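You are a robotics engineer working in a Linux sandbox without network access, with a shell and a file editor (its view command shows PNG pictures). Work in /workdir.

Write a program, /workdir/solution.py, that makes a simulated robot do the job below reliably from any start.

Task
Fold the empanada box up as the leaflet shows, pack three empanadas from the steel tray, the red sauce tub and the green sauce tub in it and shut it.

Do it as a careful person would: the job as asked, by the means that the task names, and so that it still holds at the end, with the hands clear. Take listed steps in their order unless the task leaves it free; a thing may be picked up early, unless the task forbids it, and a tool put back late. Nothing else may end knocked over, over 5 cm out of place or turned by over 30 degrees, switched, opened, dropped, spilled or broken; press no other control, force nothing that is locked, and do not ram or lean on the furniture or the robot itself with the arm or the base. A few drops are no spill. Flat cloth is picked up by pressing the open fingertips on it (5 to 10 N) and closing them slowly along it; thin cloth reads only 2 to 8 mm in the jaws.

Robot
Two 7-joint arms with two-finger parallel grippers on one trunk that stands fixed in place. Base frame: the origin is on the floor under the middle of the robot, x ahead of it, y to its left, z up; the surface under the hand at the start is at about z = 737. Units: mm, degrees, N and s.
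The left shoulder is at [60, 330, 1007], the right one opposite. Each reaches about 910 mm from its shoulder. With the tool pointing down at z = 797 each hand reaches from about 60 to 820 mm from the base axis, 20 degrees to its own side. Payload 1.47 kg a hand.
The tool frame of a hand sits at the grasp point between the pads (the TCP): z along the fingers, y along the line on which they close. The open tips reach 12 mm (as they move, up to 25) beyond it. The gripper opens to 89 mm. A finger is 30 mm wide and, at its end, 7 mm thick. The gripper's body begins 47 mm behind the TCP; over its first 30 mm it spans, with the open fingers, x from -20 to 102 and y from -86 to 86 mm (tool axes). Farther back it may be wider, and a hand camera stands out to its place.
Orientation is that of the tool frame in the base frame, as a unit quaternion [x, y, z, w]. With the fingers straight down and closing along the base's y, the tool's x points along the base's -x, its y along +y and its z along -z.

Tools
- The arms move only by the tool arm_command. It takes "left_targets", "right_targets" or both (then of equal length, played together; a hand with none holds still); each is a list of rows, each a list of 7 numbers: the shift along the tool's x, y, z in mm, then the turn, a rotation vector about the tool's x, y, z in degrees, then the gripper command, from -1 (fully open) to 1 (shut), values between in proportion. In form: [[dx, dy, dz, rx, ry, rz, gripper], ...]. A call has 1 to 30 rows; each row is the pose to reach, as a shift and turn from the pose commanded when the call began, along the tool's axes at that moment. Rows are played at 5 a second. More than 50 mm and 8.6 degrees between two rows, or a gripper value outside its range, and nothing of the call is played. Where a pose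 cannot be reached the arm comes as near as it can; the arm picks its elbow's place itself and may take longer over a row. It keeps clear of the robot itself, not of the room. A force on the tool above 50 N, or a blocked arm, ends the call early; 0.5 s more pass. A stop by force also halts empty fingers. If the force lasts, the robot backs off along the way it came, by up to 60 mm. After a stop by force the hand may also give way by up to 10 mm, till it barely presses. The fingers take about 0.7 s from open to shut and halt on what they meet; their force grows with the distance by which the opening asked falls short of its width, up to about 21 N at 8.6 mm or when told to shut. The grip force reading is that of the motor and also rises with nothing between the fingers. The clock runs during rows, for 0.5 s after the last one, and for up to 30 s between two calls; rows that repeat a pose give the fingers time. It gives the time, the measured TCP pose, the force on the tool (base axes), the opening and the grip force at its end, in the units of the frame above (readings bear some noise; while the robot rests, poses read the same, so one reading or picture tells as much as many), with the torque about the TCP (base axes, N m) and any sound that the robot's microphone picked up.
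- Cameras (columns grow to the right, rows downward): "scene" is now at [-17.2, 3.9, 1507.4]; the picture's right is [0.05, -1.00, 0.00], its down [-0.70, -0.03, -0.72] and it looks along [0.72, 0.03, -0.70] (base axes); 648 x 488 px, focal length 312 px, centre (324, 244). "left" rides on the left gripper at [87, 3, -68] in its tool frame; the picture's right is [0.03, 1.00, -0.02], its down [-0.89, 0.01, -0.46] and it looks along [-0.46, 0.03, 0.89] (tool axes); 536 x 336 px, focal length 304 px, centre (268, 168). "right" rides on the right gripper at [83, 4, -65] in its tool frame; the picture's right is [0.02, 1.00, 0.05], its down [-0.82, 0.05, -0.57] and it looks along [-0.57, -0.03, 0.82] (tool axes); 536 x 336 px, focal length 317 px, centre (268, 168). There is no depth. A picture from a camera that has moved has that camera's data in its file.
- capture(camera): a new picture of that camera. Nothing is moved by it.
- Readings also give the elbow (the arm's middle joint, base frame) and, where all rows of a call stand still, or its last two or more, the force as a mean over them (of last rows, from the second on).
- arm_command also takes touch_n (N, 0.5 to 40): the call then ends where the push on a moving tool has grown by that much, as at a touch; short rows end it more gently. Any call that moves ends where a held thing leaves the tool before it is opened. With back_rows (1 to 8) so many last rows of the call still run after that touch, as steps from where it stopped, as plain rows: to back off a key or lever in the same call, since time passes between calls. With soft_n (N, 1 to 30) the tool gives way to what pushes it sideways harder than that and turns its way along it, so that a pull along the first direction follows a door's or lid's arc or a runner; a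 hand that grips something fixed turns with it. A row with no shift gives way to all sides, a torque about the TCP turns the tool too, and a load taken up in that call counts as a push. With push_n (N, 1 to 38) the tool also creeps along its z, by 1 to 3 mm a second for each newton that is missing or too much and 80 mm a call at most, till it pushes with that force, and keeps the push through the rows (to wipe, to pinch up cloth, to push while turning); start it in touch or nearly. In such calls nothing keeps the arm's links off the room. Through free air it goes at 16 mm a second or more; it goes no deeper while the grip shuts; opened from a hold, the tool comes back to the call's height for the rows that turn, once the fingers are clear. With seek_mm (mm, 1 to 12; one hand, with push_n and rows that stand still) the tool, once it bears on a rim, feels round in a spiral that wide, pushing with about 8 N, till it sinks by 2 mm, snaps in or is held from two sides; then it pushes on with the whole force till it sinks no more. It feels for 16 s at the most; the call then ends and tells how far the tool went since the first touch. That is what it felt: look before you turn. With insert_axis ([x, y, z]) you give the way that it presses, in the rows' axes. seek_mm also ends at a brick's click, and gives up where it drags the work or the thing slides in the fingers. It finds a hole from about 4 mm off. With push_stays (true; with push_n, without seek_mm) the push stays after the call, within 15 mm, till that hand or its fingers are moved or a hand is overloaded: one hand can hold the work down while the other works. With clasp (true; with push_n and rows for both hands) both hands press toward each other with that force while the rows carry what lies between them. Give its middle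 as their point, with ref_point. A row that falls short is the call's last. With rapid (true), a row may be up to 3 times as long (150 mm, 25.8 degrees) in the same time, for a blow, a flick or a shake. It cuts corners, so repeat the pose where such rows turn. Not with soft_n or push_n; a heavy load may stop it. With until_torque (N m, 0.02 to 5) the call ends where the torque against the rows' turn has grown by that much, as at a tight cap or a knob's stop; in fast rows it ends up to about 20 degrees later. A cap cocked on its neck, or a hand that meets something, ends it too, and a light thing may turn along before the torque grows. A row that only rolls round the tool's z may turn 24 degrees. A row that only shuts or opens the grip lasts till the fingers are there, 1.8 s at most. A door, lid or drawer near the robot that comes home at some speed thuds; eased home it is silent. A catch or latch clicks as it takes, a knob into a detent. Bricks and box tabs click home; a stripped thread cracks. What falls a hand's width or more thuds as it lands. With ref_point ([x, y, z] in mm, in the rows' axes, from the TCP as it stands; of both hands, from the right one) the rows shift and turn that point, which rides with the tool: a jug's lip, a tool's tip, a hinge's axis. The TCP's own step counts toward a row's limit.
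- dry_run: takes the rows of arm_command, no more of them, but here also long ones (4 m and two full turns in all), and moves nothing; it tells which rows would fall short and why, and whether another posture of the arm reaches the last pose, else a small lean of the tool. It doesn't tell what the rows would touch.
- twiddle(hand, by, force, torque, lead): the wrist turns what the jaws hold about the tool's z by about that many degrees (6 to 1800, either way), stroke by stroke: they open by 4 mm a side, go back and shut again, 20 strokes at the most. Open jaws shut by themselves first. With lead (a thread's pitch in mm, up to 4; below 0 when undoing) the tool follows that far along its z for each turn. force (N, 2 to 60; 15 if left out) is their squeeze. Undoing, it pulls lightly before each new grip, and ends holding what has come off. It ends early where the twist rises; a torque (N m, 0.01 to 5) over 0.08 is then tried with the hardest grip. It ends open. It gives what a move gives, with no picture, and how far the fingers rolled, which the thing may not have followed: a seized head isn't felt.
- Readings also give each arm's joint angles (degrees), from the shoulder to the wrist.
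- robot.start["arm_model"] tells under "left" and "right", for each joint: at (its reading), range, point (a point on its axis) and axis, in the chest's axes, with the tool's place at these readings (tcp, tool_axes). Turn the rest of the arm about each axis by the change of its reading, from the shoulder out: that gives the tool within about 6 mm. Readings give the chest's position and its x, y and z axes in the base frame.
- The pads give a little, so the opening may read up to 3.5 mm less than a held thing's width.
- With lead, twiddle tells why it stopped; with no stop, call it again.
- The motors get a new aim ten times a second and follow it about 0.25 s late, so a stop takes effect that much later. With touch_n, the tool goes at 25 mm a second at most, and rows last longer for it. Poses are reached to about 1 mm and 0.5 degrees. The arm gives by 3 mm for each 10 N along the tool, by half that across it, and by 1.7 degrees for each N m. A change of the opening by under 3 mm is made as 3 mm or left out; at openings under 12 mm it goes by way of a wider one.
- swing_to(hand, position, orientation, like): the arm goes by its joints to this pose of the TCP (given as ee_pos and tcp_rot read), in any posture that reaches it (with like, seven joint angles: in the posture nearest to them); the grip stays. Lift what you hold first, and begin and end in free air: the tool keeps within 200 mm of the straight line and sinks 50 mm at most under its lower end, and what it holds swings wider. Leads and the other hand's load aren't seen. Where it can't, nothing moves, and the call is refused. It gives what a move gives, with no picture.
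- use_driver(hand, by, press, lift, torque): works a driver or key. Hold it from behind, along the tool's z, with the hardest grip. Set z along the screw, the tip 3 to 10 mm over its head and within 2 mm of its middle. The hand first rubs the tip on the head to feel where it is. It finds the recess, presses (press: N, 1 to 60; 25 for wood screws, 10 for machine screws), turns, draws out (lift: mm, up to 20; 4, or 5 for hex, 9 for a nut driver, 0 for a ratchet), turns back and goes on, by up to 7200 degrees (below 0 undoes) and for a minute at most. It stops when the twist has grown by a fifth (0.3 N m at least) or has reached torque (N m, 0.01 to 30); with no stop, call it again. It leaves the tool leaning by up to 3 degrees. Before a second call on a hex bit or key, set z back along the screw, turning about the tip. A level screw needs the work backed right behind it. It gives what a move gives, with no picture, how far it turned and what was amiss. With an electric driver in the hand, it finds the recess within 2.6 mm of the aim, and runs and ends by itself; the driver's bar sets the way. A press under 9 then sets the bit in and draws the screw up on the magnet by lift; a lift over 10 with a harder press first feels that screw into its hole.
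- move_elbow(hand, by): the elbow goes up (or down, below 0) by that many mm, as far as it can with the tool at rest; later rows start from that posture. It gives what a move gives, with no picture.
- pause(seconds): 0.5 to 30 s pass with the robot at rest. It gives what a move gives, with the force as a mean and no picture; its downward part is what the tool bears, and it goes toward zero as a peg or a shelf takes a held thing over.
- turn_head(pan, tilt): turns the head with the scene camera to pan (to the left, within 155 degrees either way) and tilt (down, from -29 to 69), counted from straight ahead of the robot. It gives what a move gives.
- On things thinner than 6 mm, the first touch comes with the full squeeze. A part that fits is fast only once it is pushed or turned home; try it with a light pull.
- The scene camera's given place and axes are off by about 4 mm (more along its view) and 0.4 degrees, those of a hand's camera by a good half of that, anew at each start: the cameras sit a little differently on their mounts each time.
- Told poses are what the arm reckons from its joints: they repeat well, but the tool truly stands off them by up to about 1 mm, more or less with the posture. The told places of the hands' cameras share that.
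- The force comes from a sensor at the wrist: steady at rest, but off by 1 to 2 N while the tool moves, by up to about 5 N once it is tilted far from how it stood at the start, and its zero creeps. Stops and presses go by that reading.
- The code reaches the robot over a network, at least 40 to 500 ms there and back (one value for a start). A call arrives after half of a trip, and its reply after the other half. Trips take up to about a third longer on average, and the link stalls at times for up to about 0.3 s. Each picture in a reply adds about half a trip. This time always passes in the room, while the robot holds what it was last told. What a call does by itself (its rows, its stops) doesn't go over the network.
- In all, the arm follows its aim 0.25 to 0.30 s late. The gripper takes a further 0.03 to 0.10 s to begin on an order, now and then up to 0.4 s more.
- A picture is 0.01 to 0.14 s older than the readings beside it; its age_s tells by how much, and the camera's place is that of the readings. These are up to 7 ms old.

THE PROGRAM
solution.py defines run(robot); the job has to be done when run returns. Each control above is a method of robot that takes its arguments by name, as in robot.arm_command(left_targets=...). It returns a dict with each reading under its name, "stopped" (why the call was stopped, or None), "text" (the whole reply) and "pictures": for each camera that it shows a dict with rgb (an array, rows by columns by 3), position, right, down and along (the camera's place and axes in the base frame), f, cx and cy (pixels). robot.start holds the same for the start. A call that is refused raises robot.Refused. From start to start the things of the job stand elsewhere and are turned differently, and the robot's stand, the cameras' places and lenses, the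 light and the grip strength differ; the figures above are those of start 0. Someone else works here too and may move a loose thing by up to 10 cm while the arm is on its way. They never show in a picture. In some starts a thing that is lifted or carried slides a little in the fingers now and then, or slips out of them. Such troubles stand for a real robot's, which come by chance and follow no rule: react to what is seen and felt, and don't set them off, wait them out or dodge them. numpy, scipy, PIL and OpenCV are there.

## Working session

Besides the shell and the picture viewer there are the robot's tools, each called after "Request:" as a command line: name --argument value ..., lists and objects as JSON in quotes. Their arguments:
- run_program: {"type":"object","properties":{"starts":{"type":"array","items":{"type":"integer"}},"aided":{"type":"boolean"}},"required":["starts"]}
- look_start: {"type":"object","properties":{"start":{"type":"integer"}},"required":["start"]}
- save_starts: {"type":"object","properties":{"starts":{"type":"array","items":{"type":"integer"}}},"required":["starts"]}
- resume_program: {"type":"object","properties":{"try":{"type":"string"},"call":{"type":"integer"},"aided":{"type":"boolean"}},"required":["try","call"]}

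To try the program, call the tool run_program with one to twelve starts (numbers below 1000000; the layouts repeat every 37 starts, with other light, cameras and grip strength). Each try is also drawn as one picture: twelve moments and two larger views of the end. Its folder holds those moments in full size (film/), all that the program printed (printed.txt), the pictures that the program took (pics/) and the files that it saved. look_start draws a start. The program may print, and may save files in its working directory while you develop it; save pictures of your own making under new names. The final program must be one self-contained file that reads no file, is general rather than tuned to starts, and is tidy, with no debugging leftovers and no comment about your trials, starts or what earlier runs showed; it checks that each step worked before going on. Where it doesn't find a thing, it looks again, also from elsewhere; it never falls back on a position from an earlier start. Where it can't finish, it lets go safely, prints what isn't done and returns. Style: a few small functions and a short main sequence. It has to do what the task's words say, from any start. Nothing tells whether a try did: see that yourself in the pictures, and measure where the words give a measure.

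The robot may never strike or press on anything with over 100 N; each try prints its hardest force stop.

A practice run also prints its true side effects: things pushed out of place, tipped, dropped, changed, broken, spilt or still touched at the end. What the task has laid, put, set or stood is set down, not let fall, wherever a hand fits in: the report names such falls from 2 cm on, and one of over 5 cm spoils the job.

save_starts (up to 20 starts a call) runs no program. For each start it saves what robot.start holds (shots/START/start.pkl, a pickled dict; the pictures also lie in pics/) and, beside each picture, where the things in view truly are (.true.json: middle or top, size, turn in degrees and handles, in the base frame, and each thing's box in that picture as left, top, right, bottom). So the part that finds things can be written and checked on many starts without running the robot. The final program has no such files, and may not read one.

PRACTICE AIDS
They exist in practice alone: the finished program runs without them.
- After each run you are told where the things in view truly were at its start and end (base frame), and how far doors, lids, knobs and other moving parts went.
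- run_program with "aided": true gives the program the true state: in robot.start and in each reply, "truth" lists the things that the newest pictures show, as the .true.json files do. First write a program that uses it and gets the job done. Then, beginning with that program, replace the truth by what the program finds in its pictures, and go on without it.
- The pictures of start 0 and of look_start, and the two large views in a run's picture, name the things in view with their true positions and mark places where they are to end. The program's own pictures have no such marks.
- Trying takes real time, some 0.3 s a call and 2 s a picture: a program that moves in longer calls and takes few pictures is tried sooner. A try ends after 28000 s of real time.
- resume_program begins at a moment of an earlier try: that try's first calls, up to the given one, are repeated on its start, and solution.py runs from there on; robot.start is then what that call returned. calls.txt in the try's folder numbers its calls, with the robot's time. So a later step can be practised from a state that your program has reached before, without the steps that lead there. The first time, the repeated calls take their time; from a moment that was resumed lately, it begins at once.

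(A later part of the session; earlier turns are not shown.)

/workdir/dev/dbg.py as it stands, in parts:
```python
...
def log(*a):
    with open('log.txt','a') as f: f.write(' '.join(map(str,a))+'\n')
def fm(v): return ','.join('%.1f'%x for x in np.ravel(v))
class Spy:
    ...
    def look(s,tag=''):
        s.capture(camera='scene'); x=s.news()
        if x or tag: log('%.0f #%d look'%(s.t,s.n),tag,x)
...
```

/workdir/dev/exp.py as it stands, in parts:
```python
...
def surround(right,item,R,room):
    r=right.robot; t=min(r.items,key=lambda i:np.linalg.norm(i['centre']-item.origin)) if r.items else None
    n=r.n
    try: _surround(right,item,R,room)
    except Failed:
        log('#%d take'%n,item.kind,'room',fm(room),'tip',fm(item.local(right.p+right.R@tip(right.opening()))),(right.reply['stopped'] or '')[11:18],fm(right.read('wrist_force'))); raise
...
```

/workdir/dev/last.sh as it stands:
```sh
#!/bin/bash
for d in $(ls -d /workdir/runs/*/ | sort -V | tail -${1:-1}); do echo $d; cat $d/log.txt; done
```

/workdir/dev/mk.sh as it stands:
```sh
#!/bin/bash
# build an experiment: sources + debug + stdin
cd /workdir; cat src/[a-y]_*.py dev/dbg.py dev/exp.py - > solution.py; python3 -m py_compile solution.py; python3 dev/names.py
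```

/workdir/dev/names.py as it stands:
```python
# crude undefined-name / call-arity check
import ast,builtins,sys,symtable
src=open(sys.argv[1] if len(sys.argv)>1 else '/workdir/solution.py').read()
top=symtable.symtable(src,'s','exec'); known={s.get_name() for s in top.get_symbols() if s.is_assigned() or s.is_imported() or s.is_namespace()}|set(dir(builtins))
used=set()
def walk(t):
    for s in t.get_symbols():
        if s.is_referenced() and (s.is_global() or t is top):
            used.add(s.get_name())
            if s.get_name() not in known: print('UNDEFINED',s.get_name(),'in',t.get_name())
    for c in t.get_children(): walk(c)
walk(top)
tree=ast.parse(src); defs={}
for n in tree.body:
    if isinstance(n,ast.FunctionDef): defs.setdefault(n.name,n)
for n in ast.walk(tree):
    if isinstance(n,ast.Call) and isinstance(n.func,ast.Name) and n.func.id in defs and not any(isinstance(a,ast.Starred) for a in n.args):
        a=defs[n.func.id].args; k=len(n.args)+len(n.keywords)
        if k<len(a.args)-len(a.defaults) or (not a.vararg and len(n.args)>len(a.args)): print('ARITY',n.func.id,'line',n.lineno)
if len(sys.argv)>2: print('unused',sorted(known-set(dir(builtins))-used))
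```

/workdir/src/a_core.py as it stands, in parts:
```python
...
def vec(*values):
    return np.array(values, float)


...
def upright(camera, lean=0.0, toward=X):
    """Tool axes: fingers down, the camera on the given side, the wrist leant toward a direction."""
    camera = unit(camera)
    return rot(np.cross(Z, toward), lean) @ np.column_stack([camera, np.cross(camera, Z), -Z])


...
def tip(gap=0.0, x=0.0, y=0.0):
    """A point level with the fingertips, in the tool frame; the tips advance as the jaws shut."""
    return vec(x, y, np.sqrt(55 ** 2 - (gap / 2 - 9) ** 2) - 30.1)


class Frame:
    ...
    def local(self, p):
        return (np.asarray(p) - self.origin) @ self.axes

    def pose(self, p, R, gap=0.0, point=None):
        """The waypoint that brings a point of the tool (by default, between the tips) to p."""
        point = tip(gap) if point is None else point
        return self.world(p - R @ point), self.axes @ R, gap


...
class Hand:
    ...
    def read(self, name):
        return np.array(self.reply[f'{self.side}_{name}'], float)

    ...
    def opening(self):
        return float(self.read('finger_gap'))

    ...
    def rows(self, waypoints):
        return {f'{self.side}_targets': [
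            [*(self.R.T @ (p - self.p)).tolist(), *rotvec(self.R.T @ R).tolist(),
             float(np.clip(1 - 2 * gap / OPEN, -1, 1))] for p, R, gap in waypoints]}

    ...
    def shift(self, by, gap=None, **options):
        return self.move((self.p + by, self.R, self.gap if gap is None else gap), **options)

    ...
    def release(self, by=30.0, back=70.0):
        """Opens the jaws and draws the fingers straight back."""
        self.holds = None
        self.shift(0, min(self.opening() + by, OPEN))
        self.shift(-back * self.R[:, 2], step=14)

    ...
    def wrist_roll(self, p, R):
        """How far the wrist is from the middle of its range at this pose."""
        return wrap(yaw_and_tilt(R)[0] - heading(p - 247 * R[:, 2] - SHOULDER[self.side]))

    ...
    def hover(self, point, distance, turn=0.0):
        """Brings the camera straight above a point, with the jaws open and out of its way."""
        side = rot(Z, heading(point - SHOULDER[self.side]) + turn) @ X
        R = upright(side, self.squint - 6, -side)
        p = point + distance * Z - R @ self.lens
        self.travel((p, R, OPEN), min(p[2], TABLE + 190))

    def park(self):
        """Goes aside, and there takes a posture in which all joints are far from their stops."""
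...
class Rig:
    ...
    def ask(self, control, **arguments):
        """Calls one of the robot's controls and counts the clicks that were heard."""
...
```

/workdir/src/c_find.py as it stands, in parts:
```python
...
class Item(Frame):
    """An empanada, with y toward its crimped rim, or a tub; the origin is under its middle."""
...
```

```bash
cd /workdir && dev/mk.sh <<'EOF'
def main(robot,rig):
    right=rig.right; right.park(); robot.look()
    def cmd(*gaps):
        t0=robot.t; r=rig.ask('arm_command',**right.rows([(right.p,right.R,g) for g in gaps])); right.reply=r; right.gap=gaps[-1]
        return '%.1f/%.0f%s(%.1fs)'%(right.opening()-gaps[-1],right.read('grip_force'),'!'*bool(r['stopped']),robot.t-t0)
    def wait():
        right.reply=rig.ask('pause',seconds=.5); return '%.1f/%.0f'%(right.opening()-right.gap,right.read('grip_force'))
    def item(t,kind):
        right.hover(vec(*t['centre']),260); robot.capture(camera='right')
        t=min([u for u in robot.items if u['name']==t['name']],key=lambda u:np.linalg.norm(vec(*u['centre'])-t['centre']))
        f=Item(kind,vec(*t['centre'][:2],t['foot_top_z'][0]),t['yaw'] if kind=='empanada' else 10,t['size'][0]+4,t['size'][1])
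        return f,min((upright(X),upright(-X)),key=lambda R:abs(right.wrist_roll(*f.pose(0,R)[:2])))
    import collections
    E=sorted([t for t in robot.items if t['name']=='empanada'],key=lambda t:t['centre'][1]); c=collections.Counter()
    for rep in range(3):
        f,R=item(E[2-rep%2],'empanada')
        try: surround(right,f,R,[30,30])
        except Failed: right.shift(50*Z); continue
        for k in range(24):
            g=f.width-4-(k%3)
            for v in 'AB':
                o=[cmd(f.width+7.5)]+([cmd(g+4.5),cmd(g,g)] if v=='A' else [cmd(g)])
                a=right.opening()-g,right.read('grip_force'); o.append(wait())
                c[v]+=1; c[v+'!']+=any('!' in x for x in o)
                if min(a[0],right.opening()-g)<0 or max(a[1],right.read('grip_force'))>7.5: log(v,f.width-g,*o)
        right.release(10,60)
    log(dict(c)); right.park()
EOF
```

```text
(no output)
```

Request:
run_program --starts '[18,55]' --aided true

```text
start 18: the program ran to its end; ended at 671 s after 543 calls; force stops 0; side effects: eb empanada1 broken; picture: runs/084_start18/film.png
truly, at the start (base frame, mm): empanada box middle [418.0, 229.0, 744.0], turned -23.0 degrees; empanada middle [593.0, -36.0, 763.0], turned -142.0 degrees; empanada box inside top [419.0, 230.0, 745.0], turned -23.0 degrees; empanada middle [593.0, -184.0, 763.0], turned -176.0 degrees; empanada middle [594.0, -112.0, 763.0], turned 11.0 degrees; sauce tub middle [657.0, -226.0, 763.0], turned -58.0 degrees; sauce tub middle [586.0, -262.0, 763.0], turned -158.0 degrees; steel tray middle [602.0, -135.0, 749.0], turned 11.0 degrees; empanada box front wall middle [369.0, 115.0, 744.0], turned to -0.0 degrees (shut 90.0, open 0.0); empanada box right side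 middle [538.0, 177.0, 744.0], turned to 0.0 degrees (shut 90.0, open 0.0); empanada box wall top middle [356.0, 86.0, 744.0], turned to -0.0 degrees (shut 90.0, open 0.0); empanada box right front ear middle [490.0, 67.0, 744.0], turned to -0.0 degrees (shut 90.0, open 0.0); empanada box inner wall middle [344.0, 57.0, 744.0], turned to -0.0 degrees (shut 90.0, open 0.0); empanada box left side middle [299.0, 281.0, 744.0], turned to 0.0 degrees (shut 90.0, open 0.0); empanada box back wall middle [467.0, 343.0, 744.0], turned to -0.0 degrees (shut 90.0, open 0.0); empanada box left front ear middle [251.0, 170.0, 744.0], turned to -0.0 degrees (shut 90.0, open 0.0)
truly, at the end (base frame, mm): empanada box middle [418.0, 229.0, 744.0], turned -23.0 degrees; empanada middle [592.0, -36.0, 763.0], turned -147.0 degrees; empanada box inside top [419.0, 230.0, 745.0], turned -23.0 degrees; empanada middle [594.0, -185.0, 763.0], turned -176.0 degrees; empanada middle [595.0, -111.0, 763.0], turned 9.0 degrees; sauce tub middle [657.0, -226.0, 763.0], turned -58.0 degrees; sauce tub middle [587.0, -262.0, 763.0], turned -158.0 degrees; empanada box front wall middle [369.0, 115.0, 744.0], turned to -0.0 degrees (shut 90.0, open 0.0); empanada box right side middle [538.0, 177.0, 744.0], turned to 0.0 degrees (shut 90.0, open 0.0); empanada box wall top middle [356.0, 86.0, 744.0], turned to -0.0 degrees (shut 90.0, open 0.0); empanada box right front ear middle [490.0, 67.0, 744.0], turned to -0.0 degrees (shut 90.0, open 0.0); empanada box left side middle [299.0, 281.0, 744.0], turned to 0.0 degrees (shut 90.0, open 0.0); empanada box back wall middle [467.0, 343.0, 744.0], turned to -0.0 degrees (shut 90.0, open 0.0); empanada box inner wall middle [344.0, 57.0, 744.0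], turned to -0.0 degrees (shut 90.0, open 0.0); empanada box left front ear middle [251.0, 170.0, 744.0], turned to -0.0 degrees (shut 90.0, open 0.0); empanada box right back ear middle [586.0, 288.0, 744.0], turned to 0.0 degrees (shut 90.0, open 0.0)
truly, parts that move: empanada box front wall turns from 90 (shut) to 0 (open) degrees: -0 at the start, -0 to -0 on the way, -0 at the end; empanada box right side turns from 90 (shut) to 0 (open) degrees: 0 at the start, 0 to 0 on the way, 0 at the end; empanada box wall top turns from 90 (shut) to 0 (open) degrees: -0 at the start, -0 to -0 on the way, -0 at the end; empanada box right front ear turns from 90 (shut) to 0 (open) degrees: -0 at the start, -0 to -0 on the way, -0 at the end; empanada box inner wall turns from 90 (shut) to 0 (open) degrees: -0 at the start, -0 to -0 on the way, -0 at the end; empanada box left side turns from 90 (shut) to 0 (open) degrees: 0 at the start, 0 to 0 on the way, 0 at the end; empanada box back wall turns from 90 (shut) to 0 (open) degrees: -0 at the start, -0 to -0 on the way, -0 at the end; empanada box left front ear turns from 90 (shut) to 0 (open) degrees: -0 at the start, -0 to -0 on the way, -0 at the end

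start 55: the program ran to its end; ended at 635 s after 543 calls; force stops 0; side effects: eb empanada0 broken; eb empanada1 broken; picture: runs/084_start55/film.png
truly, at the start (base frame, mm): empanada box middle [418.0, 229.0, 744.0], turned -23.0 degrees; empanada middle [593.0, -36.0, 763.0], turned -142.0 degrees; empanada box inside top [419.0, 230.0, 745.0], turned -23.0 degrees; empanada middle [593.0, -184.0, 763.0], turned -176.0 degrees; empanada middle [594.0, -112.0, 763.0], turned 11.0 degrees; sauce tub middle [657.0, -226.0, 763.0], turned -58.0 degrees; sauce tub middle [586.0, -262.0, 763.0], turned -158.0 degrees; empanada box front wall middle [369.0, 115.0, 744.0], turned to -0.0 degrees (shut 90.0, open 0.0); empanada box right side middle [538.0, 177.0, 744.0], turned to 0.0 degrees (shut 90.0, open 0.0); empanada box wall top middle [356.0, 86.0, 744.0], turned to -0.0 degrees (shut 90.0, open 0.0); empanada box right front ear middle [490.0, 67.0, 744.0], turned to -0.0 degrees (shut 90.0, open 0.0); empanada box inner wall middle [344.0, 57.0, 744.0], turned to -0.0 degrees (shut 90.0, open 0.0); empanada box left side middle [299.0, 281.0, 744.0], turned to 0.0 degrees (shut 90.0, open 0.0); empanada box left front ear middle [251.0, 170.0, 744.0], turned to -0.0 degrees (shut 90.0, open 0.0); empanada box back wall middle [467.0, 343.0, 744.0], turned to -0.0 degrees (shut 90.0, open 0.0); empanada box right back ear middle [586.0, 288.0, 744.0], turned to 0.0 degrees (shut 90.0, open 0.0)
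truly, at the end (base frame, mm): empanada box middle [418.0, 229.0, 744.0], turned -23.0 degrees; empanada middle [592.0, -36.0, 763.0], turned -145.0 degrees; empanada box inside top [419.0, 230.0, 745.0], turned -23.0 degrees; empanada middle [594.0, -184.0, 763.0], turned -176.0 degrees; empanada middle [595.0, -112.0, 763.0], turned 9.0 degrees; sauce tub middle [657.0, -226.0, 763.0], turned -58.0 degrees; sauce tub middle [587.0, -262.0, 763.0], turned -158.0 degrees; empanada box front wall middle [369.0, 115.0, 744.0], turned to -0.0 degrees (shut 90.0, open 0.0); empanada box right side middle [538.0, 177.0, 744.0], turned to 0.0 degrees (shut 90.0, open 0.0); empanada box wall top middle [356.0, 86.0, 744.0], turned to -0.0 degrees (shut 90.0, open 0.0); empanada box right front ear middle [490.0, 67.0, 744.0], turned to -0.0 degrees (shut 90.0, open 0.0); empanada box inner wall middle [344.0, 57.0, 744.0], turned to -0.0 degrees (shut 90.0, open 0.0); empanada box left side middle [299.0, 281.0, 744.0], turned to 0.0 degrees (shut 90.0, open 0.0); empanada box left front ear middle [251.0, 170.0, 744.0], turned to -0.0 degrees (shut 90.0, open 0.0); empanada box back wall middle [467.0, 343.0, 744.0], turned to -0.0 degrees (shut 90.0, open 0.0); empanada box right back ear middle [586.0, 288.0, 744.0], turned to 0.0 degrees (shut 90.0, open 0.0)
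truly, parts that move: empanada box front wall turns from 90 (shut) to 0 (open) degrees: -0 at the start, -0 to -0 on the way, -0 at the end; empanada box right side turns from 90 (shut) to 0 (open) degrees: 0 at the start, 0 to 0 on the way, 0 at the end; empanada box wall top turns from 90 (shut) to 0 (open) degrees: -0 at the start, -0 to -0 on the way, -0 at the end; empanada box right front ear turns from 90 (shut) to 0 (open) degrees: -0 at the start, -0 to -0 on the way, -0 at the end; empanada box inner wall turns from 90 (shut) to 0 (open) degrees: -0 at the start, -0 to -0 on the way, -0 at the end; empanada box left side turns from 90 (shut) to 0 (open) degrees: 0 at the start, 0 to 0 on the way, 0 at the end; empanada box left front ear turns from 90 (shut) to 0 (open) degrees: -0 at the start, -0 to -0 on the way, -0 at the end; empanada box back wall turns from 90 (shut) to 0 (open) degrees: -0 at the start, -0 to -0 on the way, -0 at the end
```

```bash
cd /workdir && dev/last.sh 2 | grep -v "left the tool" | cut -c1-160 | head -50
```

```text
/workdir/runs/084_start18/
12 #4 look  box(418,229,744)y-23 t0
B 5.0 0.4/0(1.1s) 0.3/7(1.3s) -1.8/18
B 5.0 -0.3/0(1.1s) -0.7/17(1.3s) 0.7/1
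A 5.0 -0.3/0(1.1s) -0.3/0(1.1s) -0.4/2(1.6s) 0.3/3
A 4.0 0.1/0(1.1s) -0.3/0(1.1s) -0.3/0(1.3s) -0.3/0
B 6.0 -0.3/0(1.1s) -0.4/13(1.1s) 0.6/2
B 6.0 -0.3/0(1.1s) -0.1/3(1.3s) -0.1/2
B 6.0 -0.3/0(1.1s) -0.1/2(1.4s) -0.1/3
A 6.0 -0.3/0(1.1s) 0.0/0(1.1s) -0.1/2(1.5s) -0.1/3
A 4.0 0.1/0(1.1s) -0.3/0(1.2s) -0.3/0(1.3s) -0.3/0
B 4.0 0.1/0(1.1s) -0.3/0(1.0s) -0.3/0
A 6.0 -0.3/0(1.1s) 0.0/0(1.1s) -0.1/3(1.1s) -0.1/3
A 4.0 0.1/0(1.1s) -0.3/0(1.1s) -0.3/1(1.3s) -0.3/1
B 4.0 0.1/0(1.0s) -0.3/0(1.2s) -0.3/1
B 6.0 -0.3/0(1.1s) -0.1/3(1.3s) -0.1/3
A 4.0 0.1/0(1.5s) 0.4/0(1.1s) -0.3/0(1.3s) -0.3/0
B 4.0 0.1/0(1.1s) -0.3/0(1.1s) -0.3/0
B 6.0 -0.3/0(1.1s) -0.1/3(1.3s) -0.1/3
A 5.0 -0.3/0(1.1s) -0.3/0(1.1s) 1.0/2!(1.6s) -1.4/7
B 5.0 -0.3/0(1.0s) -1.8/16(1.1s) 0.7/1
A 6.0 -0.3/0(1.1s) -0.4/0(1.1s) 1.7/0!(1.8s) -0.1/0
A 6.0 -0.3/0(1.1s) -0.4/0(1.1s) -0.1/3(1.3s) -0.1/3
A 4.0 0.1/0(1.8s) -0.3/0(1.1s) -0.3/0(1.3s) -0.3/0
{'A': 72, 'A!': 15, 'B': 72, 'B!': 12}
pinches
/workdir/runs/084_start55/
12 #4 look  box(418,229,744)y-23 t0
A 6.0 -0.4/0(1.0s) -0.4/0(1.1s) -0.1/0(1.7s) 0.8/2
A 6.0 -0.4/0(1.0s) -0.4/0(1.1s) -2.5/18(1.7s) 0.5/2
B 5.0 -0.4/0(1.0s) 0.5/20(1.6s) 1.2/2
B 6.0 0.2/0(1.1s) 1.2/3(1.1s) -0.1/0
A 6.0 -0.4/0(1.1s) -0.4/0(1.0s) -0.1/1!(1.5s) -0.1/2
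B 6.0 0.2/0(1.0s) -0.1/1(1.1s) -0.1/1
A 5.0 -0.8/0(1.1s) -0.7/0(1.1s) -0.2/0(1.0s) -0.2/0
B 5.0 -0.8/0(1.1s) -0.2/0(1.0s) -0.2/0
B 4.0 0.2/0(1.0s) -0.5/0(1.1s) -0.5/0
A 6.0 -0.4/0(1.0s) 0.0/0(1.0s) -0.1/1!(1.6s) 0.5/2
A 6.0 -0.4/0(1.0s) 0.0/0(1.0s) -0.1/1!(1.6s) 0.5/1
B 6.0 -0.4/0(1.0s) -1.5/18(1.1s) 0.5/1
{'A': 72, 'A!': 17, 'B': 72, 'B!': 7}
pinches
```

```bash
cd /workdir && cat > /tmp/grip.py <<'EOF'
def main(robot,rig):
    right=rig.right; right.park(); robot.look()
    def rd(): return right.opening()-right.gap,float(right.read('grip_force'))
    def cmd(*gaps):
        r=rig.ask('arm_command',**right.rows([(right.p,right.R,g) for g in gaps])); right.reply=r; right.gap=gaps[-1]; return rd()
    def wait(): right.reply=rig.ask('pause',seconds=.5); return rd()
    def item(t,kind):
        right.hover(vec(*t['centre']),260); robot.capture(camera='right')
        t=min([u for u in robot.items if u['name']==t['name']],key=lambda u:np.linalg.norm(vec(*u['centre'])-t['centre']))
        f=Item(kind,vec(*t['centre'][:2],t['foot_top_z'][0]),t['yaw'] if kind=='empanada' else 10,t['size'][0]+4,t['size'][1])
        return f,min((upright(X),upright(-X)),key=lambda R:abs(right.wrist_roll(*f.pose(0,R)[:2])))
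    E=sorted([t for t in robot.items if t['name']=='empanada'],key=lambda t:t['centre'][1])
    for e,up,under in VARIANTS:
        for _ in range(3):
            f,R=item(E[e],'empanada')
            try: surround(right,f,R,[30,30]); break
            except Failed: right.shift(50*Z)
        right.shift(up*Z); O=[]; F=[]
        for k in range(16):
            cmd(f.width+7.5); O.append([cmd(f.width-under-(k%2)*.7),wait(),wait(),wait()]); F.append(right.read('wrist_force')[2])
        O=np.array(O); sp=[o for o in O if np.ptp(o[:,1])>4 and o[:,1].max()>8]
        log(e,'up',up,'under',under,'tipz %.1f'%f.local(right.p+right.R@tip(right.opening()))[2],'Fz %.1f'%np.max(F),'err',fm(np.percentile(O[:,-1,0],(0,50,100))),'N',fm(np.percentile(O[:,-1,1],(0,50,100))),'unsteady',(np.ptp(O[:,1:,0],axis=1)>.5).sum(),'spikes',len(sp),*[fm(o) for o in sp[:2]])
        right.release(10,60)
    right.park()
VARIANTS=((2,3,5),(2,3,7),(1,0,7),(1,0,5),(1,-1,5))
EOF
dev/mk.sh < /tmp/grip.py
```

```text
(no output)
```

Request:
run_program --starts '[18,55]' --aided true

```text
start 18: the program ran to its end; ended at 610 s after 474 calls; force stops 0; side effects: eb empanada1 broken; picture: runs/085_start18/film.png
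truly, at the start (base frame, mm): empanada box middle [418.0, 229.0, 744.0], turned -23.0 degrees; empanada middle [593.0, -36.0, 763.0], turned -142.0 degrees; empanada box inside top [419.0, 230.0, 745.0], turned -23.0 degrees; empanada middle [593.0, -184.0, 763.0], turned -176.0 degrees; empanada middle [594.0, -112.0, 763.0], turned 11.0 degrees; sauce tub middle [657.0, -226.0, 763.0], turned -58.0 degrees; sauce tub middle [586.0, -262.0, 763.0], turned -158.0 degrees; steel tray middle [602.0, -135.0, 749.0], turned 11.0 degrees; empanada box front wall middle [369.0, 115.0, 744.0], turned to -0.0 degrees (shut 90.0, open 0.0); empanada box right side middle [538.0, 177.0, 744.0], turned to 0.0 degrees (shut 90.0, open 0.0); empanada box wall top middle [356.0, 86.0, 744.0], turned to -0.0 degrees (shut 90.0, open 0.0); empanada box right front ear middle [490.0, 67.0, 744.0], turned to -0.0 degrees (shut 90.0, open 0.0); empanada box inner wall middle [344.0, 57.0, 744.0], turned to -0.0 degrees (shut 90.0, open 0.0); empanada box left side middle [299.0, 281.0, 744.0], turned to 0.0 degrees (shut 90.0, open 0.0); empanada box back wall middle [467.0, 343.0, 744.0], turned to -0.0 degrees (shut 90.0, open 0.0); empanada box left front ear middle [251.0, 170.0, 744.0], turned to -0.0 degrees (shut 90.0, open 0.0)
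truly, at the end (base frame, mm): empanada box middle [418.0, 229.0, 744.0], turned -23.0 degrees; empanada middle [565.0, -46.0, 763.0], turned -149.0 degrees; empanada box inside top [419.0, 230.0, 745.0], turned -23.0 degrees; empanada middle [594.0, -184.0, 763.0], turned -176.0 degrees; empanada middle [596.0, -111.0, 763.0], turned 6.0 degrees; sauce tub middle [657.0, -226.0, 763.0], turned -58.0 degrees; sauce tub middle [587.0, -262.0, 763.0], turned -158.0 degrees; empanada box front wall middle [369.0, 115.0, 744.0], turned to -0.0 degrees (shut 90.0, open 0.0); empanada box right side middle [538.0, 177.0, 744.0], turned to 0.0 degrees (shut 90.0, open 0.0); empanada box wall top middle [356.0, 86.0, 744.0], turned to -0.0 degrees (shut 90.0, open 0.0); empanada box right front ear middle [490.0, 67.0, 744.0], turned to -0.0 degrees (shut 90.0, open 0.0); empanada box left side middle [299.0, 281.0, 744.0], turned to 0.0 degrees (shut 90.0, open 0.0); empanada box back wall middle [467.0, 343.0, 744.0], turned to -0.0 degrees (shut 90.0, open 0.0); empanada box inner wall middle [344.0, 57.0, 744.0], turned to -0.0 degrees (shut 90.0, open 0.0); empanada box left front ear middle [251.0, 170.0, 744.0], turned to -0.0 degrees (shut 90.0, open 0.0); empanada box right back ear middle [586.0, 288.0, 744.0], turned to 0.0 degrees (shut 90.0, open 0.0)
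truly, parts that move: empanada box front wall turns from 90 (shut) to 0 (open) degrees: -0 at the start, -0 to -0 on the way, -0 at the end; empanada box right side turns from 90 (shut) to 0 (open) degrees: 0 at the start, 0 to 0 on the way, 0 at the end; empanada box wall top turns from 90 (shut) to 0 (open) degrees: -0 at the start, -0 to -0 on the way, -0 at the end; empanada box right front ear turns from 90 (shut) to 0 (open) degrees: -0 at the start, -0 to -0 on the way, -0 at the end; empanada box inner wall turns from 90 (shut) to 0 (open) degrees: -0 at the start, -0 to -0 on the way, -0 at the end; empanada box left side turns from 90 (shut) to 0 (open) degrees: 0 at the start, 0 to 0 on the way, 0 at the end; empanada box back wall turns from 90 (shut) to 0 (open) degrees: -0 at the start, -0 to -0 on the way, -0 at the end; empanada box left front ear turns from 90 (shut) to 0 (open) degrees: -0 at the start, -0 to -0 on the way, -0 at the end

start 55: the program ran to its end; ended at 552 s after 466 calls; force stops 0; side effects: eb empanada1 broken; picture: runs/085_start55/film.png
truly, at the start (base frame, mm): empanada box middle [418.0, 229.0, 744.0], turned -23.0 degrees; empanada middle [593.0, -36.0, 763.0], turned -142.0 degrees; empanada box inside top [419.0, 230.0, 745.0], turned -23.0 degrees; empanada middle [593.0, -184.0, 763.0], turned -176.0 degrees; empanada middle [594.0, -112.0, 763.0], turned 11.0 degrees; sauce tub middle [657.0, -226.0, 763.0], turned -58.0 degrees; sauce tub middle [586.0, -262.0, 763.0], turned -158.0 degrees; empanada box front wall middle [369.0, 115.0, 744.0], turned to -0.0 degrees (shut 90.0, open 0.0); empanada box right side middle [538.0, 177.0, 744.0], turned to 0.0 degrees (shut 90.0,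 open 0.0); empanada box wall top middle [356.0, 86.0, 744.0], turned to -0.0 degrees (shut 90.0, open 0.0); empanada box right front ear middle [490.0, 67.0, 744.0], turned to -0.0 degrees (shut 90.0, open 0.0); empanada box inner wall middle [344.0, 57.0, 744.0], turned to -0.0 degrees (shut 90.0, open 0.0); empanada box left side middle [299.0, 281.0, 744.0], turned to 0.0 degrees (shut 90.0, open 0.0); empanada box left front ear middle [251.0, 170.0, 744.0], turned to -0.0 degrees (shut 90.0, open 0.0); empanada box back wall middle [467.0, 343.0, 744.0], turned to -0.0 degrees (shut 90.0, open 0.0); empanada box right back ear middle [586.0, 288.0, 744.0], turned to 0.0 degrees (shut 90.0, open 0.0)
truly, at the end (base frame, mm): empanada box middle [418.0, 229.0, 744.0], turned -23.0 degrees; empanada middle [595.0, -36.0, 763.0], turned -146.0 degrees; empanada box inside top [419.0, 230.0, 745.0], turned -23.0 degrees; empanada middle [593.0, -185.0, 763.0], turned -177.0 degrees; empanada middle [595.0, -112.0, 763.0], turned 8.0 degrees; sauce tub middle [657.0, -226.0, 763.0], turned -58.0 degrees; sauce tub middle [587.0, -262.0, 763.0], turned -158.0 degrees; empanada box front wall middle [369.0, 115.0, 744.0], turned to -0.0 degrees (shut 90.0, open 0.0); empanada box right side middle [538.0, 177.0, 744.0], turned to 0.0 degrees (shut 90.0, open 0.0); empanada box wall top middle [356.0, 86.0, 744.0], turned to -0.0 degrees (shut 90.0, open 0.0); empanada box right front ear middle [490.0, 67.0, 744.0], turned to -0.0 degrees (shut 90.0, open 0.0); empanada box inner wall middle [344.0, 57.0, 744.0], turned to -0.0 degrees (shut 90.0, open 0.0); empanada box left side middle [299.0, 281.0, 744.0], turned to 0.0 degrees (shut 90.0, open 0.0); empanada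 box left front ear middle [251.0, 170.0, 744.0], turned to -0.0 degrees (shut 90.0, open 0.0); empanada box back wall middle [467.0, 343.0, 744.0], turned to -0.0 degrees (shut 90.0, open 0.0); empanada box right back ear middle [586.0, 288.0, 744.0], turned to 0.0 degrees (shut 90.0, open 0.0)
truly, parts that move: empanada box front wall turns from 90 (shut) to 0 (open) degrees: -0 at the start, -0 to -0 on the way, -0 at the end; empanada box right side turns from 90 (shut) to 0 (open) degrees: 0 at the start, 0 to 0 on the way, 0 at the end; empanada box wall top turns from 90 (shut) to 0 (open) degrees: -0 at the start, -0 to -0 on the way, -0 at the end; empanada box right front ear turns from 90 (shut) to 0 (open) degrees: -0 at the start, -0 to -0 on the way, -0 at the end; empanada box inner wall turns from 90 (shut) to 0 (open) degrees: -0 at the start, -0 to -0 on the way, -0 at the end; empanada box left side turns from 90 (shut) to 0 (open) degrees: 0 at the start, 0 to 0 on the way, 0 at the end; empanada box left front ear turns from 90 (shut) to 0 (open) degrees: -0 at the start, -0 to -0 on the way, -0 at the end; empanada box back wall turns from 90 (shut) to 0 (open) degrees: -0 at the start, -0 to -0 on the way, -0 at the end
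```

```bash
cd /workdir && dev/last.sh 2 | grep -v "left the tool" | cut -c1-220 | head -50
```

```text
/workdir/runs/085_start18/
12 #4 look  box(418,229,744)y-23 t0
2 up 3 under 5 tipz 4.0 Fz 2.6 err 1.8,2.1,2.5 N 5.1,6.1,7.6 unsteady 0 spikes 0
2 up 3 under 7 tipz 5.2 Fz 2.5 err 2.7,3.0,3.4 N 7.1,9.4,12.4 unsteady 0 spikes 0
#191 take empanada room 30.0,30.0 tip 0.4,0.4,10.6 row 4 ( -0.6,-0.2,-0.6
1 up 0 under 7 tipz 0.5 Fz 2.7 err 2.3,3.0,3.4 N 7.0,8.8,10.1 unsteady 0 spikes 0
1 up 0 under 5 tipz 0.4 Fz 2.1 err -1.8,0.3,1.8 N 0.1,1.4,5.3 unsteady 2 spikes 1 1.7,6.4,0.0,14.0,1.7,3.1,-1.8,0.1
1 up -1 under 5 tipz -0.4 Fz 2.0 err 0.3,0.3,1.0 N 0.0,1.1,4.1 unsteady 2 spikes 1 -0.4,13.2,0.3,1.0,0.3,1.6,0.3,1.3
pinches
/workdir/runs/085_start55/
13 #4 look  box(418,229,744)y-23 t0
2 up 3 under 5 tipz 3.1 Fz 2.6 err 1.8,2.5,2.5 N 4.1,5.9,6.9 unsteady 0 spikes 0
2 up 3 under 7 tipz 3.0 Fz 2.9 err 3.2,3.5,3.9 N 8.6,9.9,11.8 unsteady 0 spikes 0
1 up 0 under 7 tipz -0.3 Fz 3.2 err 0.2,1.6,3.2 N 0.4,5.3,9.7 unsteady 2 spikes 2 2.9,9.0,2.9,7.4,2.5,15.6,2.5,7.4 1.6,4.5,1.6,13.3,0.9,1.4,0.9,2.0
1 up 0 under 5 tipz -0.2 Fz 1.1 err 0.2,0.2,0.2 N 0.0,0.1,0.2 unsteady 0 spikes 0
1 up -1 under 5 tipz -1.1 Fz 3.0 err -0.4,0.2,1.2 N 0.0,0.1,1.1 unsteady 0 spikes 0
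pinches
```

```bash
cd /workdir && wc -l src/*.py && cat src/a_core.py
```

```text
  314 src/a_core.py
  222 src/b_sight.py
  247 src/c_find.py
  389 src/d_fold.py
  208 src/e_pack.py
   18 src/f_main.py
 1398 total
"""Folds the empanada box, packs it and shuts it.

Box frame: origin on the table under the middle of the base, x toward the far side wall,
y toward the lid, z up. Units: mm, degrees, N.
"""
import re
from contextlib import contextmanager, suppress
from copy import deepcopy

import cv2
import numpy as np
from scipy.spatial.transform import Rotation

X, Y, Z = np.eye(3)
OPEN = 89.0          # widest gap of the jaws
HALF_FINGER = 15.0   # half the width of a finger
CARD = 2.2           # thickness of the card
SHOULDER = {'left': np.array([60., 330., 1007.]), 'right': np.array([60., -330., 1007.])}
SIDES = {-1: 'near', 1: 'far'}
TABLE = 737.0        # rough height of the table, until it has been touched
PLATFORM = 160.0     # how far the robot's own platform reaches ahead
TUB_HEIGHT = 30.0
FOOD = ('empanada', 'empanada', 'empanada', 'red tub', 'green tub')
TRAY_CORNERS = np.array([(-1, -1, 0), (1, -1, 0), (1, 1, 0), (-1, 1, 0)]) * (152., 94., 0.)
SET = 0.59           # share of a bend that a crease keeps
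LINKED = {'front': {'top': 1, 'inner': 1}, 'back': {'lid': 0.9},   # creases that bend along with another
          'near side': {'near front ear': -0.2, 'near back ear': -0.2}}
PLACE = dict(x=15, y=15, yaw=4)
SIZE = dict(W=15, D=15, H=4)


class Failed(Exception):
    """A step could not be done."""


# ---------------------------------------------------------------- geometry

def vec(*values):
    return np.array(values, float)


def unit(v):
    return v / np.linalg.norm(v)


def sind(angle):
    return np.sin(np.radians(angle))


def cosd(angle):
    return np.cos(np.radians(angle))


def wrap(angle):
    return (angle + 180) % 360 - 180


def heading(v):
    return np.degrees(np.arctan2(v[1], v[0]))


def rot(axis, angle):
    return cv2.Rodrigues(unit(axis) * np.radians(angle))[0]


def rotvec(R):
    return Rotation.from_matrix(R).as_rotvec(degrees=True)


def border(corners):
    """Closely spaced points along a polygon's sides."""
    return np.linspace(corners, np.roll(corners, 1, 0), 30).reshape(-1, 3)


def upright(camera, lean=0.0, toward=X):
    """Tool axes: fingers down, the camera on the given side, the wrist leant toward a direction."""
    camera = unit(camera)
    return rot(np.cross(Z, toward), lean) @ np.column_stack([camera, np.cross(camera, Z), -Z])


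def yaw_and_tilt(R):
    """Splits tool axes into the camera's heading and the turn that leans the tool from upright."""
    axis = np.cross(-Z, R[:, 2])
    size = np.linalg.norm(axis)
    tilt = axis / max(size, 1e-9) * np.arctan2(size, -R[2, 2])
    return heading(Rotation.from_rotvec(-tilt).apply(R[:, 0])), tilt


def tip(gap=0.0, x=0.0, y=0.0):
    """A point level with the fingertips, in the tool frame; the tips advance as the jaws shut."""
    return vec(x, y, np.sqrt(55 ** 2 - (gap / 2 - 9) ** 2) - 30.1)


class Frame:
    """An origin and axes in the robot's base frame."""

    def __init__(self, origin, yaw, pitch=0.0):
        self.origin, self.yaw, self.pitch = np.array(origin, float), yaw, pitch

    @property
    def axes(self):
        return rot(Z, self.yaw) @ rot(X, self.pitch)

    def pitched(self, angle, y):
        """This frame tipped about the line across it at y."""
        return Frame(self.world(y * Y - rot(X, angle) @ Y * y), self.yaw, self.pitch + angle)

    def world(self, p):
        return self.origin + np.asarray(p) @ self.axes.T

    def local(self, p):
        return (np.asarray(p) - self.origin) @ self.axes

    def pose(self, p, R, gap=0.0, point=None):
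        """The waypoint that brings a point of the tool (by default, between the tips) to p."""
        point = tip(gap) if point is None else point
        return self.world(p - R @ point), self.axes @ R, gap


def distance(a, b):
    return np.linalg.norm(a.origin[:2] - b.origin[:2])


# ---------------------------------------------------------------- arms

class Hand:
    """One arm, moved through waypoints (position, axes, gap) in the base frame."""

    def __init__(self, side, ask, start):
        self.side, self.ask, self.reply = side, ask, start
        self.p, self.R = self.measured()
        self.gap, self.holds, self.pushed = min(self.opening(), OPEN), None, False
        camera = start['pictures'][side]
        self.lens = self.R.T @ (camera['position'] - self.p)
        self.squint = np.degrees(np.arccos(self.R[:, 2] @ camera['along']))

    def read(self, name):
        return np.array(self.reply[f'{self.side}_{name}'], float)

    def measured(self):
        return self.read('ee_pos'), Rotation.from_quat(self.read('tcp_rot')).as_matrix()

    def opening(self):
        return float(self.read('finger_gap'))

    def steps(self, waypoints, step, turn):
        p0, R0, gap0 = self.p, self.R, self.gap
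        for p, R, gap in waypoints:
            swing = rotvec(R0.T @ R)
            count = int(np.ceil(max(1e-6, np.linalg.norm(p - p0) / step, np.linalg.norm(swing) / turn)))
            for t in np.arange(1, count + 1) / count:
                yield (p0 + t * (p - p0), R0 @ Rotation.from_rotvec(t * swing, degrees=True).as_matrix(),
                       gap0 + t * (gap - gap0))
            p0, R0, gap0 = p, R, gap

    def rows(self, waypoints):
        return {f'{self.side}_targets': [
            [*(self.R.T @ (p - self.p)).tolist(), *rotvec(self.R.T @ R).tolist(),
             float(np.clip(1 - 2 * gap / OPEN, -1, 1))] for p, R, gap in waypoints]}

    def arrive(self, reply, waypoint, pushed):
        """Notes where a call has left the hand; returns why it is not at the waypoint, or None."""
        self.reply = reply
        self.p, self.R, self.gap = waypoint
        p, R = self.measured()
        why = reply['stopped']
        sprung, self.pushed = pushed or self.pushed, pushed
        if not sprung and (np.linalg.norm(p - self.p) > 15 or np.linalg.norm(rotvec(R.T @ self.R)) > 6):
            why = why or 'it fell short'
        if why or sprung:
            self.p, self.R = p, R
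        return why

    def move(self, *waypoints, step=40.0, turn=8.0, **options):
        """Plays the waypoints; with touch_n, tells whether a touch ended the move."""
        todo = list(self.steps(waypoints, step, turn))
        while todo:
            part = todo[:20]
            why = self.arrive(self.ask('arm_command', **self.rows(part), **options), part[-1], 'push_n' in options)
            if not why:
                todo = todo[20:]
            elif 'left the tool' in why and not self.holds:
                row = re.search(r'row (\d+)', why)
                todo = todo[max(1, int(row[1]) - 1) if row else 19:]
            elif 'touch_n' in options and 'as much as was asked' in why:
                return True
            else:
                raise Failed(f'the {self.side} hand could not go on: {why}')
        return False

    def shift(self, by, gap=None, **options):
        return self.move((self.p + by, self.R, self.gap if gap is None else gap), **options)

    def dwell(self):
        """Holds still while a bent crease sets."""
        self.reply = self.ask('pause', seconds=7)

    def pinch(self, panel, thickest=4.0):
        """Shuts the jaws on a panel and makes sure that it is between them."""
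        self.shift(0, 0)
        if not 0.3 < self.opening() < thickest:
            raise Failed(f'the {self.side} hand did not get hold of the {panel}')
        self.holds = panel

    def release(self, by=30.0, back=70.0):
        """Opens the jaws and draws the fingers straight back."""
        self.holds = None
        self.shift(0, min(self.opening() + by, OPEN))
        self.shift(-back * self.R[:, 2], step=14)

    def stretch(self, p):
        return np.linalg.norm((p - SHOULDER[self.side])[:2])

    def wrist_roll(self, p, R):
        """How far the wrist is from the middle of its range at this pose."""
        return wrap(yaw_and_tilt(R)[0] - heading(p - 247 * R[:, 2] - SHOULDER[self.side]))

    def route(self, waypoint, height):
        """The way up to the height and over the waypoint, rolling in the direction that the wrist allows."""
        p, R, gap = waypoint
        ends = []
        for q, axes in ((self.p, self.R), (p, R)):
            (yaw, tilt), roll = yaw_and_tilt(axes), self.wrist_roll(q, axes)
            ends.append(np.r_[q[:2], max(q[2], height), wrap(yaw - roll) + roll, tilt])
        route = [(e[:3], Rotation.from_rotvec(e[4:]).as_matrix() @ upright(rot(Z, e[3]) @ X), gap)
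                 for e in np.linspace(*ends, 2 + int(abs(ends[1][3] - ends[0][3]) // 64))]
        return [(*route[0][:2], self.gap), *route[1:]]

    def travel(self, waypoint, height):
        self.move(*self.route(waypoint, height))
        self.p, self.R = self.measured()
        self.move(waypoint, step=30)

    def hover(self, point, distance, turn=0.0):
        """Brings the camera straight above a point, with the jaws open and out of its way."""
        side = rot(Z, heading(point - SHOULDER[self.side]) + turn) @ X
        R = upright(side, self.squint - 6, -side)
        p = point + distance * Z - R @ self.lens
        self.travel((p, R, OPEN), min(p[2], TABLE + 190))

    def park(self):
        """Goes aside, and there takes a posture in which all joints are far from their stops."""
        aside = 35 * np.sign(SHOULDER[self.side][1])
        p, R = SHOULDER[self.side] + rot(Z, aside) @ vec(400, 0, 110), upright(rot(Z, aside) @ X)
        with suppress(Failed):
            self.move(*self.route((p, R, OPEN), TABLE + (320 if self.side == 'left' else 190)))
        with suppress(Failed):
            self.reply = self.ask('swing_to', hand=self.side, like=[-100 - aside, 38, 130, 110, -27, 92, 30],
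                                  position=p.tolist(), orientation=Rotation.from_matrix(R).as_quat().tolist())
        self.p, self.R = self.measured()

    def touch_down(self, depth, force=3.0):
        """Sinks until it touches something."""
        if not self.shift(-depth * Z, step=2.5, touch_n=force):
            raise Failed(f'the {self.side} hand felt nothing under it')

    def press(self, force, slide=0):
        """Pushes straight down with this force, which stays on while the other hand works."""
        way = [(self.p + slide * t, self.R, self.gap) for t in np.arange(1, 9) / 8]
        self.move(*way, push_n=force, push_stays=True, insert_axis=(-self.R[2]).tolist())


class Rig:
    """The two hands and the three cameras, with what has been learned about the cameras."""

    def __init__(self, robot):
        self.robot, self.clicks = robot, 0
        self.hands = self.left, self.right = [Hand(side, self.ask, robot.start) for side in SHOULDER]
        self.error = {name: np.zeros(6) for name in ('scene', 'left', 'right')}
        self.white = {}

    def ask(self, control, **arguments):
        """Calls one of the robot's controls and counts the clicks that were heard."""
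        try:
            reply = getattr(self.robot, control)(**arguments)
        except self.robot.Refused as refusal:
            raise Failed(f'{control} was refused: {refusal}') from None
        self.clicks += (reply.get('heard') or '').count('click')
        return reply

    def view(self, name):
        picture = self.ask('capture', camera=name)['pictures'][name]
        return View(picture, name, self.error[name], {hand.side: hand.reply for hand in self.hands})

    def slide(self, left_way, right_way, force):
        """Plays two lists of closely spaced waypoints side by side, both hands pressing down."""
        for k in range(0, len(left_way), 20):
            ways = left_way[k:k + 20], right_way[k:k + 20]
            reply = self.ask('arm_command', **self.left.rows(ways[0]), **self.right.rows(ways[1]),
                             push_n=force, insert_axis=(-self.left.R[2]).tolist())
            if any([hand.arrive(reply, way[-1], True) for hand, way in zip(self.hands, ways)]):
                return

    @contextmanager
    def attempt(self):
        """Frees the hands if the step within goes wrong, so that it can be tried again."""
        try:
            yield
        except Failed as trouble:
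            print(f'Trying again: {trouble}.')
            self.let_go()

    def let_go(self):
        """Frees and parks both hands; food that is still held is set down first."""
        for hand in (self.right, self.left):
            with suppress(Failed):
                if hand.holds in FOOD and hand.opening() > hand.gap + 0.8:
                    hand.touch_down(hand.p[2] - TABLE, 2)
            with suppress(Failed):
                hand.release(10, 70 * (hand.p[2] < TABLE + 260))
        for hand in self.hands:
            hand.park()
```

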